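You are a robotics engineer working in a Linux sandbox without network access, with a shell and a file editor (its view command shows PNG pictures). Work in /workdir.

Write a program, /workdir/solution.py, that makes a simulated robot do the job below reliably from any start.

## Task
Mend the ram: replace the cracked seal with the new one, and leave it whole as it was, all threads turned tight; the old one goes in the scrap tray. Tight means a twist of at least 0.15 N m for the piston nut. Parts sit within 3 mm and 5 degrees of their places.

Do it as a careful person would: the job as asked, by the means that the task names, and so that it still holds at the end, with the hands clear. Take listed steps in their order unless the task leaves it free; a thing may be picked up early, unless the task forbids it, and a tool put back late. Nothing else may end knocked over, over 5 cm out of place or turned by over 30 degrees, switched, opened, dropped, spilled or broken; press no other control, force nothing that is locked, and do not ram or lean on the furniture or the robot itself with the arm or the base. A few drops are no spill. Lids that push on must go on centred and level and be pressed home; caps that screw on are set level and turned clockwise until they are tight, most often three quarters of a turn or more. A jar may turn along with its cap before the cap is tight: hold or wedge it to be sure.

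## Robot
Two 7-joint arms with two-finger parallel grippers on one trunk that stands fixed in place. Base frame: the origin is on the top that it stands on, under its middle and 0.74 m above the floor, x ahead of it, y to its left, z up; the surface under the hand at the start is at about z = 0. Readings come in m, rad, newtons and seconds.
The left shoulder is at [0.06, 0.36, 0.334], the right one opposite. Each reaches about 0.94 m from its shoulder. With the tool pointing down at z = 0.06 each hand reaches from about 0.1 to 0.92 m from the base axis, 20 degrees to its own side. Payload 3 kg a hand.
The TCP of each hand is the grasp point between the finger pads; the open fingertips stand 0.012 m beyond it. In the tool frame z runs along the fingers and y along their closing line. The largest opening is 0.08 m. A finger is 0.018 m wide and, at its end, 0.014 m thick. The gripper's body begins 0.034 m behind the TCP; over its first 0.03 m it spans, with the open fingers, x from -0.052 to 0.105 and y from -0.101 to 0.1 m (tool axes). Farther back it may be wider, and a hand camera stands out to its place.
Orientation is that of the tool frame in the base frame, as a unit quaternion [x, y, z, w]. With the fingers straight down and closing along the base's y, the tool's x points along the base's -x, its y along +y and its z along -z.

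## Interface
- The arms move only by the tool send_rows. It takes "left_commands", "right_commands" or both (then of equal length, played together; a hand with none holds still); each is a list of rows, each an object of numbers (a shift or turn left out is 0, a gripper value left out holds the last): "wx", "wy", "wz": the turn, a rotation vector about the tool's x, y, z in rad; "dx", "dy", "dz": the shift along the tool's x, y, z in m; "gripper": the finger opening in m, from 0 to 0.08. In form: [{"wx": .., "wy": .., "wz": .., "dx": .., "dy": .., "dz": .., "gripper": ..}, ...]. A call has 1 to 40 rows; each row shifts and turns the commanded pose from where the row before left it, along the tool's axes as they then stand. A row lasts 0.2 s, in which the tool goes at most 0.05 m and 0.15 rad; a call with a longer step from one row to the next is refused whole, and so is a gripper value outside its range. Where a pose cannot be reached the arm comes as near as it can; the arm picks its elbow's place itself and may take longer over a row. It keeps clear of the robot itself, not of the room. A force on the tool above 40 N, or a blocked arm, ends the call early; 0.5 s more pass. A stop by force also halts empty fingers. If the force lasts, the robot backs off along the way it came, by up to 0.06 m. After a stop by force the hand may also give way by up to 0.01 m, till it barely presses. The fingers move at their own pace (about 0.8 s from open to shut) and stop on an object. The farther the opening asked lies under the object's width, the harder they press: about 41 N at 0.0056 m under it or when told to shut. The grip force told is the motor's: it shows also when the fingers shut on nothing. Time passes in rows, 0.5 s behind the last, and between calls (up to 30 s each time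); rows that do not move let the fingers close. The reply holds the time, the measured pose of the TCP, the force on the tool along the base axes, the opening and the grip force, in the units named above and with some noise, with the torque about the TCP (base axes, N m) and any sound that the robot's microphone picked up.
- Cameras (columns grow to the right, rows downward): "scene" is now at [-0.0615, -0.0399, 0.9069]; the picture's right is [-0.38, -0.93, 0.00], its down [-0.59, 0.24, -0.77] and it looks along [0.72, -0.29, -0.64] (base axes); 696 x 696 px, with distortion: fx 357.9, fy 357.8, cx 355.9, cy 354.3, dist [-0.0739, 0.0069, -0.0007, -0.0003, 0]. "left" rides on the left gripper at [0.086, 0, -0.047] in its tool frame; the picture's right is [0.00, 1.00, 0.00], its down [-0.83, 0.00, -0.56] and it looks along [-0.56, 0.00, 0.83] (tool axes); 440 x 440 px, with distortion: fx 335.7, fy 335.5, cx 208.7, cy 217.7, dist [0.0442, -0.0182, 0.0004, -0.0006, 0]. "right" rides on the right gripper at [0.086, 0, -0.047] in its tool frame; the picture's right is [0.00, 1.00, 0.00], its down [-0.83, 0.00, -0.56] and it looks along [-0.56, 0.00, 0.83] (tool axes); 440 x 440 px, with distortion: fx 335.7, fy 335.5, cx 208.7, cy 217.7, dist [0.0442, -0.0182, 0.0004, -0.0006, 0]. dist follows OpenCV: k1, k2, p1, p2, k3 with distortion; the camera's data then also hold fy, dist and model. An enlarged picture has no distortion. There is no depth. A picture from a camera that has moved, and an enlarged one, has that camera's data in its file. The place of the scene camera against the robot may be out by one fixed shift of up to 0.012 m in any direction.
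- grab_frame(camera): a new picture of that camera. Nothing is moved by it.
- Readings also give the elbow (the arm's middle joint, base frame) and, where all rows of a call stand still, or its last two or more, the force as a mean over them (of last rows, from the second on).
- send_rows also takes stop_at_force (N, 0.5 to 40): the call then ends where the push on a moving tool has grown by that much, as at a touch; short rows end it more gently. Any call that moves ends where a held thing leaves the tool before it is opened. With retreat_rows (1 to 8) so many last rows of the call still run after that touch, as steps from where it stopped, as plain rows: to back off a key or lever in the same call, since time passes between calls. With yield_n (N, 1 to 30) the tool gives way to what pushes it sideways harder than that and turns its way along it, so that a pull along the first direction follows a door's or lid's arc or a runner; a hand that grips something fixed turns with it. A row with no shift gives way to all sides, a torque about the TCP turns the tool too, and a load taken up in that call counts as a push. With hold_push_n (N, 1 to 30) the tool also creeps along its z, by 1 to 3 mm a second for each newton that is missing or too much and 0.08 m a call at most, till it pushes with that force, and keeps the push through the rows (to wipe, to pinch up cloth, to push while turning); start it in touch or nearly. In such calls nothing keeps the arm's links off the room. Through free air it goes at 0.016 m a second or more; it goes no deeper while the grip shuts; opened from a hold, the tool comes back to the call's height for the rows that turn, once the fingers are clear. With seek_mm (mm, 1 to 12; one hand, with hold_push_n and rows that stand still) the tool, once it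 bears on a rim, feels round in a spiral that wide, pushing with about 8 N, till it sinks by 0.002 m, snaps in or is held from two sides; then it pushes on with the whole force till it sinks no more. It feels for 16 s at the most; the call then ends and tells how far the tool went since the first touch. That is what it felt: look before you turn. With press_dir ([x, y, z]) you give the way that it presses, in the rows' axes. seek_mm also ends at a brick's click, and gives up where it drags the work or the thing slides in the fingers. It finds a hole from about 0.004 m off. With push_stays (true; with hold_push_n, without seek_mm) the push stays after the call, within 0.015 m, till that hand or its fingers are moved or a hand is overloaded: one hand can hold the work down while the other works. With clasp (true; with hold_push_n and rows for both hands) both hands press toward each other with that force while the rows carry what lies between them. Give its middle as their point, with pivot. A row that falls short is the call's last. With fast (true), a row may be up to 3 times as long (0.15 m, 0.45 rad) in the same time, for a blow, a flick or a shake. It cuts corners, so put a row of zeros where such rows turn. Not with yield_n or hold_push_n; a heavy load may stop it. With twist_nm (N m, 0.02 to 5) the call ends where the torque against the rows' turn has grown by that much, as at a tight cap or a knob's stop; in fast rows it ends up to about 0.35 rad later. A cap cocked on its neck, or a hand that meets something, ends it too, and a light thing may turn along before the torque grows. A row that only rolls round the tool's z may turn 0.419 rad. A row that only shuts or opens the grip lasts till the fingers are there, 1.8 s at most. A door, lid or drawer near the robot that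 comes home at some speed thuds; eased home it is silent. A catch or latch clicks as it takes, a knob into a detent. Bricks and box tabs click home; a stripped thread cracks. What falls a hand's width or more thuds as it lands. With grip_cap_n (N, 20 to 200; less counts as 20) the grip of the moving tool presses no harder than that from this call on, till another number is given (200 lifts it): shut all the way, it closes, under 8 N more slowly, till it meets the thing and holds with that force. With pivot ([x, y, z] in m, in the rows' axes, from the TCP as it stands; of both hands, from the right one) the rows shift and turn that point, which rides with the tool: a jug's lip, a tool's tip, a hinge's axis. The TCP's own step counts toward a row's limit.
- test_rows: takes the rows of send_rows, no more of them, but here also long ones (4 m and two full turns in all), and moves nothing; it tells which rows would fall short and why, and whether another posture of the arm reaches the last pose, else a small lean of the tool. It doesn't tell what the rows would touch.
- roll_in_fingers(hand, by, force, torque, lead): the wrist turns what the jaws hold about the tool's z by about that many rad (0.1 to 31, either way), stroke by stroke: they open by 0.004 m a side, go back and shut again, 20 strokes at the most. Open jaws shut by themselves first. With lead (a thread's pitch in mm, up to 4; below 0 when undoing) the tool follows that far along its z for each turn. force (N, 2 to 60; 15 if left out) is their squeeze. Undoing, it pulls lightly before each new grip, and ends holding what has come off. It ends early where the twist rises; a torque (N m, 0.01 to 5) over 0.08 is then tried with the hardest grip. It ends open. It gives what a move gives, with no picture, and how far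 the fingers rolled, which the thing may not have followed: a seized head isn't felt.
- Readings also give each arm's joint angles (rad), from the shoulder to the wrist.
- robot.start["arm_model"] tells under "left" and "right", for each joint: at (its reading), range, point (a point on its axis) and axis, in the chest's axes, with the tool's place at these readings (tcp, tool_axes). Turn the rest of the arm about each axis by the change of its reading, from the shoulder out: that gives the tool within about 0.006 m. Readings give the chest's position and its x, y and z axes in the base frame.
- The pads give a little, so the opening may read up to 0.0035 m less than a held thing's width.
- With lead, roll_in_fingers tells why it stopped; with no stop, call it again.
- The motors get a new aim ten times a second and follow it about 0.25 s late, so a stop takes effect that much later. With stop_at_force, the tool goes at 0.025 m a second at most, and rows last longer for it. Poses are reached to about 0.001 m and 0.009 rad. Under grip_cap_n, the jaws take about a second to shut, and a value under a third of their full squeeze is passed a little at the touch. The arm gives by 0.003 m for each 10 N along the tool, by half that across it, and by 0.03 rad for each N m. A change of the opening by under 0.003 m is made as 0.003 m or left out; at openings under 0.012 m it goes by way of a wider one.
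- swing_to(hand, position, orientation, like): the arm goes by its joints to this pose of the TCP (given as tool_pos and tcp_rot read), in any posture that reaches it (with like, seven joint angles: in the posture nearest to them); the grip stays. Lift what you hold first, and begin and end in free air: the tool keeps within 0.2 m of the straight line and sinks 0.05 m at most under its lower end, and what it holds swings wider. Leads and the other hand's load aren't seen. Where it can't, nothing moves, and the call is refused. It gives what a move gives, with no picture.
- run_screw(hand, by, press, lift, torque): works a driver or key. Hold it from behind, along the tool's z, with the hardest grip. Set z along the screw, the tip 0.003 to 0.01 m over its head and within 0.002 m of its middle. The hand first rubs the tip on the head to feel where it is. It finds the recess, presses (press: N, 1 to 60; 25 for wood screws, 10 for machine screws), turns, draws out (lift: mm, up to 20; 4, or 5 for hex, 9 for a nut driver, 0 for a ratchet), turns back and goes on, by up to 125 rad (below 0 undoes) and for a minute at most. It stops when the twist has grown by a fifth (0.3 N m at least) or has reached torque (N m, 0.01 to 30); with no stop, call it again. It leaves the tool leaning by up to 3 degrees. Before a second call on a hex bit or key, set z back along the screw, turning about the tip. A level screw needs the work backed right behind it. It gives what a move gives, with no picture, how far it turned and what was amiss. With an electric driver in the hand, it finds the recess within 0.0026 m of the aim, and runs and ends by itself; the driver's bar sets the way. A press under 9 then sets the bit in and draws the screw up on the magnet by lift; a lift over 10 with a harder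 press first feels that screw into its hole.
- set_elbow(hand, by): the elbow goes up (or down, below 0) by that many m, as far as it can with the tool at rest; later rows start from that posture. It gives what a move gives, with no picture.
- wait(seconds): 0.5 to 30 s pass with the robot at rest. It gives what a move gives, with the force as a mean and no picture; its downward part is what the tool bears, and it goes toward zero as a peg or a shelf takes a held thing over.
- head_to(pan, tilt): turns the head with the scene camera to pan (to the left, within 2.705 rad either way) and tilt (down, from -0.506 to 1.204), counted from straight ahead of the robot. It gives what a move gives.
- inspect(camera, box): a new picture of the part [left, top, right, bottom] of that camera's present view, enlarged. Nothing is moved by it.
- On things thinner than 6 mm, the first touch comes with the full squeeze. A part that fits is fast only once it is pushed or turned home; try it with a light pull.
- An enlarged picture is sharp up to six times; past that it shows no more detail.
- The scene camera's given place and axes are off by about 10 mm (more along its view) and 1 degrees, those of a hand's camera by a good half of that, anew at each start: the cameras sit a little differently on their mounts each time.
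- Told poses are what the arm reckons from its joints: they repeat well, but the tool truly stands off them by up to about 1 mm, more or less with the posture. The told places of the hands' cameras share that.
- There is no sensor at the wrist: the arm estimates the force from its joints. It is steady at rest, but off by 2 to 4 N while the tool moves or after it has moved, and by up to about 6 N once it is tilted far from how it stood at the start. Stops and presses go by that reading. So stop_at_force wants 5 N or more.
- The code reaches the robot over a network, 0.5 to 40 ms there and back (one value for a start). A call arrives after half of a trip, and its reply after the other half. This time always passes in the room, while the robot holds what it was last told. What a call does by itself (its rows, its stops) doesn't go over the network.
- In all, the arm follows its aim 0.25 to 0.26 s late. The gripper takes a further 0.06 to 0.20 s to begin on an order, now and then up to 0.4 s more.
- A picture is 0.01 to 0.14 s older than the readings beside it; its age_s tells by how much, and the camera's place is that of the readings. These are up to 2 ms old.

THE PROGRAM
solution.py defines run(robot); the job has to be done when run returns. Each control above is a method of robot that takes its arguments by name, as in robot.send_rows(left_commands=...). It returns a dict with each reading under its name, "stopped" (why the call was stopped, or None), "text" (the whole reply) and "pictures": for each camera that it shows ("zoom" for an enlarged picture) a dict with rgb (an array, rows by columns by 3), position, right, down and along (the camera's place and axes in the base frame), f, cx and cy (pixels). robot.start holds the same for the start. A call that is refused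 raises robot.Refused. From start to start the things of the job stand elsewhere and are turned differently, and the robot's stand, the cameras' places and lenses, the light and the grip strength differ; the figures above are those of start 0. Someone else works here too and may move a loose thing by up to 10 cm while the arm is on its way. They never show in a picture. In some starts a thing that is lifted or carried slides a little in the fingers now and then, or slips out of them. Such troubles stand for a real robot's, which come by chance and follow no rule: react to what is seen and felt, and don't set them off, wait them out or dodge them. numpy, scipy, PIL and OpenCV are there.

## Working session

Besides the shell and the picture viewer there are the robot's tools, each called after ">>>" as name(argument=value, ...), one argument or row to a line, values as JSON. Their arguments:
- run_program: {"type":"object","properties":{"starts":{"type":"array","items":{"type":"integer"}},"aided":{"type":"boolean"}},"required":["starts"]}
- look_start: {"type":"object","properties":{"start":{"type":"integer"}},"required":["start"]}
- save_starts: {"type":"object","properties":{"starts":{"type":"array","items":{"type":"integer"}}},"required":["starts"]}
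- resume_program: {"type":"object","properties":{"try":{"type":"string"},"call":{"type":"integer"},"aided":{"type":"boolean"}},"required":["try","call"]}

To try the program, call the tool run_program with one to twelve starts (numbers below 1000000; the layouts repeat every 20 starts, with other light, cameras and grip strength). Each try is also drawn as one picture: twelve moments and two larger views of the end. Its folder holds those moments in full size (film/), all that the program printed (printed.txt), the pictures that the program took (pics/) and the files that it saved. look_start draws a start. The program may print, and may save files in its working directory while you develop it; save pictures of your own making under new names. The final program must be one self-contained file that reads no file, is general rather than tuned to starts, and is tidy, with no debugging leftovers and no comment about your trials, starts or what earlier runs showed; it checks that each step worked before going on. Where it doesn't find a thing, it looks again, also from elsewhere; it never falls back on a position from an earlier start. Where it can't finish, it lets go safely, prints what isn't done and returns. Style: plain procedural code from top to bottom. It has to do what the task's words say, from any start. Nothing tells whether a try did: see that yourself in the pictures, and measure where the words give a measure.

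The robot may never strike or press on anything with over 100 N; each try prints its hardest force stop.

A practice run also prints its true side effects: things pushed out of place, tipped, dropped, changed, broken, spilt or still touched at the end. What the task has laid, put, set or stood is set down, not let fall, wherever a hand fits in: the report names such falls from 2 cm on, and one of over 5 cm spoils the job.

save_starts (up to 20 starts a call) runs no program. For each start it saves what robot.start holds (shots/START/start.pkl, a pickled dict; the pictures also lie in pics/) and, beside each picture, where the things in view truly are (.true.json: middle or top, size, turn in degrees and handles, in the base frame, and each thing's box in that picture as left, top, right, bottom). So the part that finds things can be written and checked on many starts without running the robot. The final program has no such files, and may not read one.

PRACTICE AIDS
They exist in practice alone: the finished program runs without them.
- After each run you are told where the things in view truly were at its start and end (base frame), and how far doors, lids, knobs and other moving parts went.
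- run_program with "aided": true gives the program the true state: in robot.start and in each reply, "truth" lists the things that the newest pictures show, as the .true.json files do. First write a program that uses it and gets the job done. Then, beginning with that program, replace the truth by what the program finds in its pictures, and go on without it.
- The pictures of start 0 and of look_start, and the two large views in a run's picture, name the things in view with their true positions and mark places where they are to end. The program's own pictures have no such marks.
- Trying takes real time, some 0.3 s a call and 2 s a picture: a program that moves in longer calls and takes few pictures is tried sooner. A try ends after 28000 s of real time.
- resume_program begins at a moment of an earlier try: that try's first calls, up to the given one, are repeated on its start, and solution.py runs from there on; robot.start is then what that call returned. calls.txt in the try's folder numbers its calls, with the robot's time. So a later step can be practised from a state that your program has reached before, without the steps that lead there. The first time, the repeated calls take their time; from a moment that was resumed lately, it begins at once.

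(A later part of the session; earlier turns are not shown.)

```bash
cd /workdir && ls dev dev/src runs && cat dev/src/10_head.py
```

```text
dev:
ba.py
e1.py
e2.py
e3.py
e4.py
e5.py
e6.py
e7.py
e8.py
hooks.py
kin.py
lib0.py
lib1.py
mk.sh
off.py
sl.sh
src
vis0.py

dev/src:
10_head.py
20_arm.py
30_move.py
40_see.py
50_find.py

runs:
002_start1
003_start18
004_start0
005_start0
006_start0
007_start0
008_start2
009_start0
010_start0
011_start0
012_start0
013_start0
014_start0
014_start4
014_start7
"""Mend the ram: strip the piston, swap its cracked seal for the new one and build it up again.

The scene camera gives the lie of the bench, the hand cameras (calibrated on the ram) the exact
places. Every move is checked against a model of the arms and of what stands on the bench.
Lengths are in metres, angles in radians; a pose is a pair (position, axes as columns).
"""
import itertools

import cv2
import numpy as np
from scipy.spatial.transform import Rotation

UP = np.array([0.0, 0.0, 1.0])
LEVEL = np.eye(3)
ORIGIN = (np.zeros(3), LEVEL)
OTHER = {'right': 'left', 'left': 'right'}

# The parts: height of the underside when in place, own height, outer and bore radius, how far
# above the underside the fingers end, and the colour.
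PARTS = {
    'piston nut': dict(seat=0.1505, height=0.014, outer=0.0125, bore=0.0062, bite=0.003, colour='steel'),
    'thick washer': dict(seat=0.1455, height=0.005, outer=0.016, bore=0.0076, bite=0.0008, colour='dark'),
    'cushion sleeve': dict(seat=0.1255, height=0.020, outer=0.013, bore=0.0076, bite=0.004, colour='brown'),
    'buffer ring': dict(seat=0.1165, height=0.009, outer=0.019, bore=0.0076, bite=0.002, colour='red'),
    'piston plate': dict(seat=0.1065, height=0.010, outer=0.0245, bore=0.0076, bite=0.002, colour='steel'),
    'guide ring': dict(seat=0.098, height=0.008, outer=0.025, bore=0.0188, bite=0.002, colour='dark'),
    'backing ring': dict(seat=0.092, height=0.006, outer=0.0253, bore=0.0188, bite=0.0017, colour='white'),
    'cracked seal': dict(seat=0.082, height=0.010, outer=0.0255, bore=0.0188, bite=0.0025, colour='brown'),
    'new seal': dict(seat=0.082, height=0.010, outer=0.0255, bore=0.0188, bite=0.002, colour='blue'),
}
NUT, OLD_SEAL, NEW_SEAL = 'piston nut', 'cracked seal', 'new seal'
RINGS = ['thick washer', 'cushion sleeve', 'buffer ring', 'piston plate', 'guide ring', 'backing ring']
ROD_TOP, HUB_TOP, HUB_RADIUS = 0.1685, 0.1065, 0.018
NUT_FLATS, PITCH = 0.019, 0.00175
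SHEET_LEAN, SHEET_HEIGHT = np.radians(26), 0.295

# Leaning this far, the palm passes the rod and the hand still stays off the bench.
LEAN = np.radians(48)
REST = np.array([0.0, -0.6, -1.2, 2.0, -0.5, 1.5, 0.3])

# The right arm, stretched upright, as balls (link, x, y, z from the shoulder, radius).
# The left arm is its mirror image.
ARM_BALLS = np.array([
    (0, -0.02, 0, -0.27, 0.1), (0, 0, 0, -0.19, 0.07), (1, 0, 0, -0.11, 0.065), (1, 0, -0.07, 0, 0.06),
    (2, 0, 0.07, 0, 0.06), (2, 0, 0, 0.12, 0.065), (3, 0, 0, 0.22, 0.06), (3, 0.08, 0.055, 0.316, 0.058),
    (4, 0.08, -0.055, 0.316, 0.058), (4, 0, 0, 0.41, 0.06), (5, 0, 0.01, 0.48, 0.06), (5, 0, 0.07, 0.55, 0.04),
    (5, 0, 0.085, 0.62, 0.04), (5, 0, 0.075, 0.7, 0.055), (6, 0, 0, 0.7, 0.055), (6, -0.088, 0, 0.665, 0.05),
    (6, -0.088, 0, 0.72, 0.05), (7, -0.088, 0, 0.78, 0.048), (7, -0.088, 0, 0.845, 0.045),
    (7, -0.088, 0.07, 0.835, 0.045), (7, -0.088, -0.07, 0.835, 0.045), (7, 0.002, 0, 0.848, 0.025),
    (7, -0.088, 0.04, 0.9, 0.022), (7, -0.088, -0.04, 0.9, 0.022)])
BALL_LINK = ARM_BALLS[:, 0].astype(int)
BALL_RADIUS = ARM_BALLS[:, 4]
ROOMY = 0.03   # more room than this is no better
EDGE = 0.06    # change of log colour per pixel that makes an edge

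STATE = {}     # the robot, its last readings, and how the job stands
ARMS = {}      # for each hand: the arm's model, what it holds, where it finds the ram
MOUNT = {}     # for each camera: its shift and turn on its mount
WOOD = {}      # for each camera: the colour of the bench
FIXED = {}     # poses of the ram, the leaflet, the tray, the block and the tube
LYING = {}     # poses of the loose parts on the bench


class Unfinished(Exception):
    """The job cannot be carried on."""


# ---------------------------------------------------------------- geometry

def turned(vector):
    return Rotation.from_rotvec(vector).as_matrix()


def turn_of(matrix):
    return Rotation.from_matrix(matrix).as_rotvec()


def unit(vector):
    return vector / np.maximum(np.linalg.norm(vector, axis=-1, keepdims=True), 1e-12)


def wrapped(angle, period=2 * np.pi):
    return (angle + period / 2) % period - period / 2


def heading(angle):
    return np.stack([np.cos(angle), np.sin(angle), 0 * angle], -1)


def bearing(vector):
    return np.arctan2(vector[..., 1], vector[..., 0])


def circle_of(count):
    return np.arange(count) * 2 * np.pi / count


def pointing(azimuth, lean):
    """Tool axes with the fingers leaning from straight down toward an azimuth, camera in front."""
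    ahead = heading(azimuth)
    x = ahead * np.cos(lean) + UP * np.sin(lean)
    z = ahead * np.sin(lean) - UP * np.cos(lean)
    return np.stack([x, np.cross(z, x), z], -1)


def facing(axis):
    """Axes whose z is the given one, turned as little as can be from level."""
    across = np.cross(UP, axis)
    size = np.linalg.norm(across, axis=-1, keepdims=True)
    return turned(unit(across + [1e-9, 0, 0]) * np.arctan2(size, axis[..., 2:]))


def tilt_of(axes):
    return float(np.arccos(min(1.0, abs(axes[2, 2]))))


def solid(pose, low, high, margin, radius=0.0, wall=None):
    """A box in a pose's axes; a radius rounds it outward in x and y, a wall makes it hollow."""
    low, high = np.array(low, float), np.array(high, float)
    return dict(middle=pose[0] + pose[1] @ (low + high) / 2, axes=pose[1], half=(high - low) / 2,
                margin=margin, radius=radius, wall=wall)


def round_solid(pose, low, high, radius, margin, wall=None):
    return solid(pose, (0, 0, low), (0, 0, high), margin, radius, wall)


def distance(points, thing):
    """Signed distance of points from a solid."""
    x, y, z = np.moveaxis(np.abs((points - thing['middle']) @ thing['axes']) - thing['half'], -1, 0)
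    flat = np.hypot(np.maximum(x, 0), np.maximum(y, 0)) + np.minimum(np.maximum(x, y), 0) - thing['radius']
    if thing['wall']:
        flat = np.maximum(flat, -flat - thing['wall'])
    return np.hypot(np.maximum(flat, 0), np.maximum(z, 0)) + np.minimum(np.maximum(flat, z), 0)


def room_for(points, radii, solids):
    """For each set of balls, the least room to the solids beyond their margins."""
    room = np.full(len(points), ROOMY)
    if not len(points):
        return room
    middle = points.mean(1)
    reach = (np.linalg.norm(points - middle[:, None], axis=2) + radii).max()
    for thing in solids:
        near = distance(middle, thing) < reach + ROOMY + thing['margin']
        if near.any():
            room[near] = np.minimum(room[near], (distance(points[near], thing) - radii).min(1) - thing['margin'])
    return room


def skin_of(boxes, spacing):
    """Points on the faces of boxes."""
    points = []
    for box in boxes:
        grid = np.array(list(itertools.product(*[np.linspace(-1, 1, int(2 * half / spacing) + 2) for half in box['half']])))
        points.append(box['middle'] + (grid[(np.abs(grid) == 1).any(1)] * box['half']) @ box['axes'].T)
    return np.vstack(points)


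def hand_boxes(pose):
    """The gripper's body with its camera, for a pose of the tool."""
    camera = (pose[0] + pose[1] @ (0.086, 0, -0.047), pose[1] @ turned((0, -0.594, 0)))
    boxes = [((-0.02, -0.102, -0.06), (0.02, 0.102, -0.034)), ((-0.03, -0.102, -0.1), (0.03, 0.102, -0.06)),
             ((-0.052, -0.016, -0.08), (-0.03, 0.016, -0.0455)), ((0.03, -0.006, -0.1), (0.085, 0.006, -0.066)),
             ((-0.042, -0.042, -0.155), (0.042, 0.042, -0.1)), ((-0.022, -0.09, -0.135), (0.022, 0.09, -0.1))]
    return [solid(pose, low, high, 0.0) for low, high in boxes] + [solid(camera, (-0.013, -0.013, -0.025), (0.013, 0.013, 0.001), 0.0)]


def finger_boxes(pose, opening):
    boxes = []
    for side, (width, thickness, back, front) in itertools.product(
            (1, -1), ((0.009, 0.014, -0.009, 0.012), (0.01, 0.02, -0.02, -0.009), (0.0105, 0.027, -0.036, -0.02))):
        near, far = sorted((side * opening / 2, side * (opening / 2 + thickness)))
        boxes.append(solid(pose, (-width, near, back), (width, far, front), 0.0))
    return boxes


HAND_SKIN = skin_of(hand_boxes(ORIGIN), 0.013)


# ---------------------------------------------------------------- what stands on the bench

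def part_solid(name, pose, margin=0.002):
    part = PARTS[name]
    return round_solid(pose, -part['height'] / 2, part['height'] / 2, part['outer'], margin, part['outer'] - part['bore'])


def seated(name, ram):
    return ram[0] + UP * (PARTS[name]['seat'] + PARTS[name]['height'] / 2), ram[1]


def stack_solids(ram):
    """The rod with all that is on it."""
    return ([round_solid(ram, 0.03, ROD_TOP, 0.006, 0.005), round_solid(ram, 0.06, 0.082, 0.0255, 0.004),
             round_solid(ram, 0.06, HUB_TOP, HUB_RADIUS, 0.004)]
            + [part_solid(name, seated(name, ram), 0.004) for name in STATE['on rod']])


def bench_solids(without=()):
    """All that a hand has to keep clear of, but for the things named."""
    solids = [round_solid(ORIGIN, 0, 0.12, 0.055, 0.012), round_solid((np.array([-0.025, 0, 0]), LEVEL), 0, 1, 0.04, 0.015)]
    shapes = {
        'ram': lambda pose: [solid(pose, (-0.075, -0.055, 0), (0.075, 0.055, 0.013), 0.002),
                             solid(pose, (-0.04, -0.033, 0), (0.04, 0.033, 0.039), 0.003)]
                            + [round_solid((pose[0] + pose[1] @ (x, y, 0), LEVEL), 0, 0.021, 0.007, 0.001)
                               for x in (-0.063, 0.063) for y in (-0.043, 0.043)]
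                            + ([] if 'stack' in without else stack_solids(pose)),
        'leaflet': lambda pose: [solid((pose[0], pose[1] @ turned((-SHEET_LEAN, 0, 0))), (-0.21, 0, 0), (0.21, 0.09, SHEET_HEIGHT), 0.012),
                                 solid(pose, (-0.21, 0, 0), (0.21, 0.195, 0.002), 0.005)],
        'tray': lambda pose: [solid(pose, (-0.07, -0.055, 0), (0.07, 0.055, 0.032), 0.004, wall=0.003)],
        'block': lambda pose: [solid(pose, (-0.04, -0.04, 0), (0.04, 0.04, 0.016), 0.0015), round_solid(pose, 0, 0.022, 0.014, 0.0015)],
        'tube': lambda pose: [solid(pose, (-0.125, -0.04, 0), (0.125, 0.04, 0.09), 0.015)],
    }
    for name, pose in FIXED.items():
        solids += shapes[name](pose)
    return solids + [part_solid(name, pose) for name, pose in LYING.items() if name not in without]
```

```bash
cd /workdir && cat dev/src/20_arm.py dev/src/30_move.py
```

```text
# ---------------------------------------------------------------- the arms

def load_arm(hand, start):
    model, chest = start['arm_model'][hand], np.array(start['chest position'])
    low, high = np.array(model['range']).T
    arm = ARMS[hand] = dict(
        at=np.array(model['at']), low=low, high=high, point=np.array(model['point']) + chest,
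        axis=unit(np.array(model['axis'])), tcp=np.array(model['tcp']) + chest,
        tool=turned(turn_of(np.array(model['tool_axes']).T)), ram=None, holds=None)
    arm['shoulder'] = arm['point'][0]
    turns, shifts = links(hand, np.zeros((1, 7)))
    upright = arm['shoulder'] + ARM_BALLS[:, 1:4] * (1, 1 if hand == 'right' else -1, 1)
    arm['balls'] = np.einsum('kji,kj->ki', turns[0, BALL_LINK], upright - shifts[0, BALL_LINK])


def links(hand, joints):
    """How each link is turned and shifted from where the arm's model has it."""
    arm = ARMS[hand]
    own = turned(((joints - arm['at'])[..., None] * arm['axis']).reshape(-1, 3)).reshape(-1, 7, 3, 3)
    slide = arm['point'] - np.einsum('nkij,kj->nki', own, arm['point'])
    turns, shifts = np.tile(LEVEL, (len(joints), 8, 1, 1)), np.zeros((len(joints), 8, 3))
    for k in range(7):
        shifts[:, k + 1] = shifts[:, k] + (turns[:, k] @ slide[:, k, :, None])[..., 0]
        turns[:, k + 1] = turns[:, k] @ own[:, k]
    return turns, shifts


def tool_at(hand, joints):
    turns, shifts = links(hand, np.atleast_2d(joints))
    return turns[:, 7] @ ARMS[hand]['tcp'] + shifts[:, 7], turns[:, 7] @ ARMS[hand]['tool']


def balls_at(hand, joints):
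    turns, shifts = links(hand, np.atleast_2d(joints))
    return np.einsum('nkij,kj->nki', turns[:, BALL_LINK], ARMS[hand]['balls']) + shifts[:, BALL_LINK]


def strain(hand, joints):
    """How awkward postures are (near the joints' ends, twisted, or with a straight wrist), and its slope."""
    arm = ARMS[hand]
    above, below = np.exp((arm['low'] - joints) / 0.15), np.exp((joints - arm['high']) / 0.15)
    cost, slope = 3 * (above + below).sum(1), 20 * (below - above)
    straight = np.exp(-(joints[:, 5] / 0.25) ** 2)
    slope[:, 2] += 0.6 * joints[:, 2]
    slope[:, 5] -= 32 * joints[:, 5] * straight
    return cost + 0.3 * joints[:, 2] ** 2 + straight, slope


def solve_joints(hand, places, axes, joints, steps, ease=0.15):
    """Joint angles for tool poses, from given ones on, and whether they get there."""
    arm = ARMS[hand]
    joints = np.array(joints, float)
    for step in range(steps + 1):
        turns, shifts = links(hand, joints)
        tcp = turns[:, 7] @ arm['tcp'] + shifts[:, 7]
        miss = np.hstack([places - tcp, 0.3 * turn_of(axes @ (turns[:, 7] @ arm['tool']).transpose(0, 2, 1))])
        if step == steps:
            return joints, np.linalg.norm(miss, axis=1) < 0.002
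        about = np.einsum('nkij,kj->nki', turns[:, :7], arm['axis'])
        through = np.einsum('nkij,kj->nki', turns[:, :7], arm['point']) + shifts[:, :7]
        effect = np.concatenate([np.cross(about, tcp[:, None] - through), 0.3 * about], 2)
        relief = -ease * np.clip(strain(hand, joints)[1], -1, 1) * (step < 0.7 * steps)
        rest = miss - np.einsum('nki,nk->ni', effect, relief)
        change = relief + (effect @ np.linalg.solve(effect.transpose(0, 2, 1) @ effect + 2e-4 * np.eye(6), rest[..., None]))[..., 0]
        joints += change * np.minimum(1, 0.5 / np.maximum(np.abs(change).max(1, keepdims=True), 1e-9))
        joints = np.clip(joints, arm['low'] + 0.03, arm['high'] - 0.03)


def first_guesses(hand, places, axes):
    """Three postures for each pose to start from, with the last joint already rolled about right."""
    arm = ARMS[hand]
    swing = bearing(places - 0.2 * axes[:, :, 2] - arm['shoulder']) * arm['axis'][0, 2]
    guesses = []
    for twist, bend in ((0.0, 1.3), (2.0, 0.8), (-2.0, 0.8)):
        joints = np.column_stack([swing, np.tile((0.2, 0, 2.2, twist, bend, 0), (len(places), 1))])
        wanted = tool_at(hand, joints)[1].transpose(0, 2, 1) @ axes
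        roll = np.arctan2(wanted[:, 1, 0] - wanted[:, 0, 1], wanted[:, 0, 0] + wanted[:, 1, 1]) * roll_sense(hand)
        middle = (arm['low'][6] + arm['high'][6]) / 2
        joints[:, 6] = middle + wrapped(roll - middle)
        guesses.append(joints)
    return guesses


def roll_sense(hand):
    return np.sign(ARMS[hand]['axis'][6] @ ARMS[hand]['tool'][:, 2])


def hand_room(places, axes, opening, solids, load=()):
    """Room round the hand and its load; none if it would go into the bench."""
    skin = np.vstack([HAND_SKIN, skin_of(finger_boxes(ORIGIN, opening), 0.007), *load])
    rooms = []
    for first in range(0, len(places), 500):
        points = places[first:first + 500, None] + skin @ axes[first:first + 500].transpose(0, 2, 1)
        above = (points[:, :len(HAND_SKIN), 2].min(1) > 0.003) & (points[:, :, 2].min(1) > -0.002)
        rooms.append(np.where(above, room_for(points, 0.0, solids), -1))
    return np.concatenate(rooms)


def gaps(balls, these, others, those):
    apart = np.linalg.norm(balls[:, these, None] - others[:, None, those], axis=3)
    return (apart - BALL_RADIUS[these, None] - BALL_RADIUS[those]).min((1, 2))


def arm_room(hand, joints, solids, other):
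    """Room round the arm: to the bench and its things, to itself, and to the other arm's posture."""
    balls, others = balls_at(hand, joints), balls_at(OTHER[hand], other)
    arm = (BALL_LINK > 2) & (BALL_LINK < 7)
    return np.min([room_for(balls[:, arm], BALL_RADIUS[arm] + 0.008, solids),
                   (balls[:, arm, 2] - BALL_RADIUS[arm]).min(1) - 0.01,
                   gaps(balls, BALL_LINK >= 6, balls, BALL_LINK <= 3) - 0.012,
                   gaps(balls, BALL_LINK < 7, others, BALL_LINK >= 0) - 0.015,
                   gaps(balls, BALL_LINK == 7, others, BALL_LINK < 7) - 0.015], 0)


def tightness(room):
    return np.where(room > 0, 2 * (1 - np.minimum(room, ROOMY) / ROOMY) ** 2, np.inf)


def postures(hand, places, axes, opening, solids, like=None):
    """The easiest posture for each tool pose, and its cost (infinite where there is none)."""
    cost = tightness(hand_room(places, axes, opening, solids))
    best, least = np.zeros((len(places), 7)), np.full(len(places), np.inf)
    free = np.flatnonzero(np.isfinite(cost) & (np.linalg.norm(places - ARMS[hand]['shoulder'], axis=1) < 0.97))
    if not len(free):
        return best, least
    guesses = first_guesses(hand, places[free], axes[free]) if like is None else [np.broadcast_to(like, best.shape)[free]]
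    for guess in guesses:
        joints, there = solve_joints(hand, places[free], axes[free], guess, 40 if like is None else 20)
        total = np.where(there, cost[free] + strain(hand, joints)[0] + tightness(arm_room(hand, joints, solids, REST)), np.inf)
        better = total < least[free]
        best[free[better]], least[free[better]] = joints[better], total[better]
    return best, least


# ---------------------------------------------------------------- moving

def call(control, **arguments):
    reply = getattr(STATE['robot'], control)(**arguments)
    if 'left_tool_pos' in reply:
        STATE['readings'] = reply
    return reply


def pose_of(hand):
    readings = STATE['readings']
    return np.array(readings[hand + '_tool_pos']), Rotation.from_quat(readings[hand + '_tcp_rot']).as_matrix()


def joints_of(hand):
    return np.array(STATE['readings'][hand + '_joint angles'])


def opening_of(hand):
    return STATE['readings'][hand + '_opening']


def shifted(pose, vector):
    return pose[0] + vector, pose[1]


def line(start, end, step=0.035, long_way=False):
    """Poses from one (left out) to another; the turn about the vertical goes the short or the long way."""
    spin = wrapped(bearing(end[1][:, 1]) - bearing(start[1][:, 1]))
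    spin -= 2 * np.pi * np.sign(spin) * long_way
    rest = turn_of(start[1].T @ turned(-UP * spin) @ end[1])
    count = int(np.ceil(max(np.linalg.norm(end[0] - start[0]) / step, (abs(spin) + np.linalg.norm(rest)) / 0.14, 1e-3)))
    return [(start[0] + (end[0] - start[0]) * share, turned(UP * spin * share) @ start[1] @ turned(rest * share))
            for share in np.arange(1, count + 1) / count]


def rows_through(poses):
    return [dict(zip(('dx', 'dy', 'dz', 'wx', 'wy', 'wz'), map(float, [*(b[0] - a[0]) @ a[1], *turn_of(a[1].T @ b[1])])))
            for a, b in zip(poses, poses[1:])]


def send(hand, rows, **options):
    """Plays rows; tells whether they ran to their end."""
    for first in range(0, len(rows), 40):
        if call('send_rows', **{hand + '_commands': rows[first:first + 40]}, **options)['stopped']:
            return False
    return True


def within_reach(hand, poses):
    """The robot's own word on a path that begins where the hand is."""
    rows = rows_through(poses[:-1:len(poses) // 39 + 1] + poses[-1:])
    return 'fall short' not in call('test_rows', **{hand + '_commands': rows})['text']


def move(hand, goal, step=0.03, **options):
    start = pose_of(hand)
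    return send(hand, rows_through([start] + line(start, goal, step)) + [{}], **options)


def lift(hand, height, step=0.03, **options):
    return move(hand, shifted(pose_of(hand), UP * height), step, **options)


def settle(hand, goal, within=0.0003):
    """Takes out what the arm falls short of a pose."""
    for _ in range(4):
        place, axes = pose_of(hand)
        if np.linalg.norm(goal[0] - place) < within and np.linalg.norm(turn_of(axes.T @ goal[1])) < 0.012:
            break
        move(hand, goal, 0.01)


def open_to(hand, opening):
    send(hand, [{'gripper': float(min(opening, 0.08))}])
    ARMS[hand]['holds'] = None


def load_of(hand):
    """Points round the part that the hand holds, in tool axes."""
    if not ARMS[hand]['holds']:
        return []
    name, (place, axes) = ARMS[hand]['holds']
    rim = PARTS[name]['outer'] * heading(circle_of(16))
    return [place + (rim * size + UP * side * PARTS[name]['height'] / 2) @ axes.T for side in (1, -1) for size in (1, 0.5)]


def surroundings(hand, without=()):
    other = pose_of(OTHER[hand])
    return bench_solids(without) + hand_boxes(other) + finger_boxes(other, opening_of(OTHER[hand]))


def follow(hand, joints, poses, solids, room=0.0):
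    """The posture at the end of a path, or None where the arm can't follow it freely."""
    places, axes = map(np.array, zip(*poses))
    rooms = hand_room(places, axes, opening_of(hand), solids, load_of(hand))
    if rooms.min() < min(room, rooms[0] - 0.001, max(rooms[-1] - 0.001, 0)):
        return None
    track = [joints]
    for k in range(1, len(poses)):
        following, there = solve_joints(hand, places[k:k + 1], axes[k:k + 1], [track[-1]], 4, 0.02)
        if not there[0] or np.abs(following[0] - track[-1]).max() > 0.7:
            return None
        track.append(following[0])
    rooms = arm_room(hand, np.array(track), solids, joints_of(OTHER[hand]))
    return track[-1] if rooms.min() > min(-0.005, rooms[0] - 0.002) else None


def glide(hand, goal, joints):
    """Goes up, across and down to a pose, as low as there is room; tells whether it got there."""
    start, solids = pose_of(hand), surroundings(hand)
    floor = max(start[0][2], goal[0][2])
    for long_way, height in itertools.product((False, True), [0.0, floor] + [z for z in (0.08, 0.13, 0.21, 0.26, 0.33, 0.4) if z > floor]):
        over = [shifted(pose, UP * max(height - pose[0][2], 0)) for pose in (start, goal)]
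        path = [start] + line(start, over[0]) + [over[0]] + line(over[0], over[1], long_way=long_way) + [over[1]] + line(over[1], goal)
        end = follow(hand, joints_of(hand), path, solids, 0.012)
        if end is not None and np.abs(end - joints).max() < 1.5 and within_reach(hand, path):
            return send(hand, rows_through(path)) and np.linalg.norm(pose_of(hand)[0] - goal[0]) < 0.01
    return False


def ways_up(hand, pose, joints):
    """Paths from a pose up into free air, with the posture at their end."""
    outward = heading(bearing(pose[0] - ARMS[hand]['shoulder']))
    solids = surroundings(hand)
    for height, out in itertools.product((0.35, 0.3), (0.0, -0.08, 0.08, -0.16)):
        half = shifted(pose, UP * max(0.0, 0.12 - pose[0][2]))
        top = shifted(pose, UP * max(0.0, height - pose[0][2]) + outward * out)
        path = [pose] + line(pose, half) + line(half, top)
        end = follow(hand, joints, path, solids)
        if end is not None:
            yield path, end


def swing(hand, goal, joints):
    """Goes by the joints to a pose in free air."""
    between = np.linspace(joints_of(hand), joints, 30)
    if hand_room(*tool_at(hand, between), 0.08, bench_solids()).min() < 0:
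        return False
    try:
        return not call('swing_to', hand=hand, position=goal[0].tolist(), like=joints.tolist(),
                        orientation=Rotation.from_matrix(goal[1]).as_quat().tolist())['stopped']
    except STATE['robot'].Refused:
        return False


def rise(hand):
    """Brings the hand up into free air."""
    if pose_of(hand)[0][2] > 0.33:
        return True
    for path, _ in ways_up(hand, pose_of(hand), joints_of(hand)):
        if within_reach(hand, path):
            return send(hand, rows_through(path))
    return False


def ready_posture(hand, turn):
    joints = np.array([turn, -0.3, 0.0, 1.9, 0.0, 1.5, 0.0])
    return tuple(value[0] for value in tool_at(hand, joints)), joints


def travel(hand, goal, joints):
    """Takes the hand to a pose, in about the given posture; tells whether it got there."""
    load = ARMS[hand]['holds']
    if glide(hand, goal, joints):
        return True
    if (load and not still_holds(hand)) or not rise(hand):
        return False
    for path, top in itertools.islice(ways_up(hand, goal, joints), 2):
        if swing(hand, path[-1], top) or (swing(hand, *ready_posture(hand, (top[0] + joints_of(hand)[0]) / 2)) and swing(hand, path[-1], top)):
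            return glide(hand, goal, joints)
    return False


def rest(hand):
    """Takes the arm off to its side, out of the work and out of the head's view."""
    goal = tuple(value[0] for value in tool_at(hand, REST))
    if np.abs(joints_of(hand) - REST).max() < 0.3:
        return
    if not rise(hand):
        lift(hand, 0.33 - pose_of(hand)[0][2], stop_at_force=10)
    if not (swing(hand, goal, REST) or (swing(hand, *ready_posture(hand, 0.0)) and swing(hand, goal, REST))):
        raise Unfinished(f'the {hand} arm finds no way to its side')


def still_holds(hand):
    load = ARMS[hand]['holds']
    if load and STATE['readings'][hand + '_grasp_force'] > 8 and opening_of(hand) > 1.2 * PARTS[load[0]]['outer']:
        return True
    ARMS[hand]['holds'] = None
    return False
```

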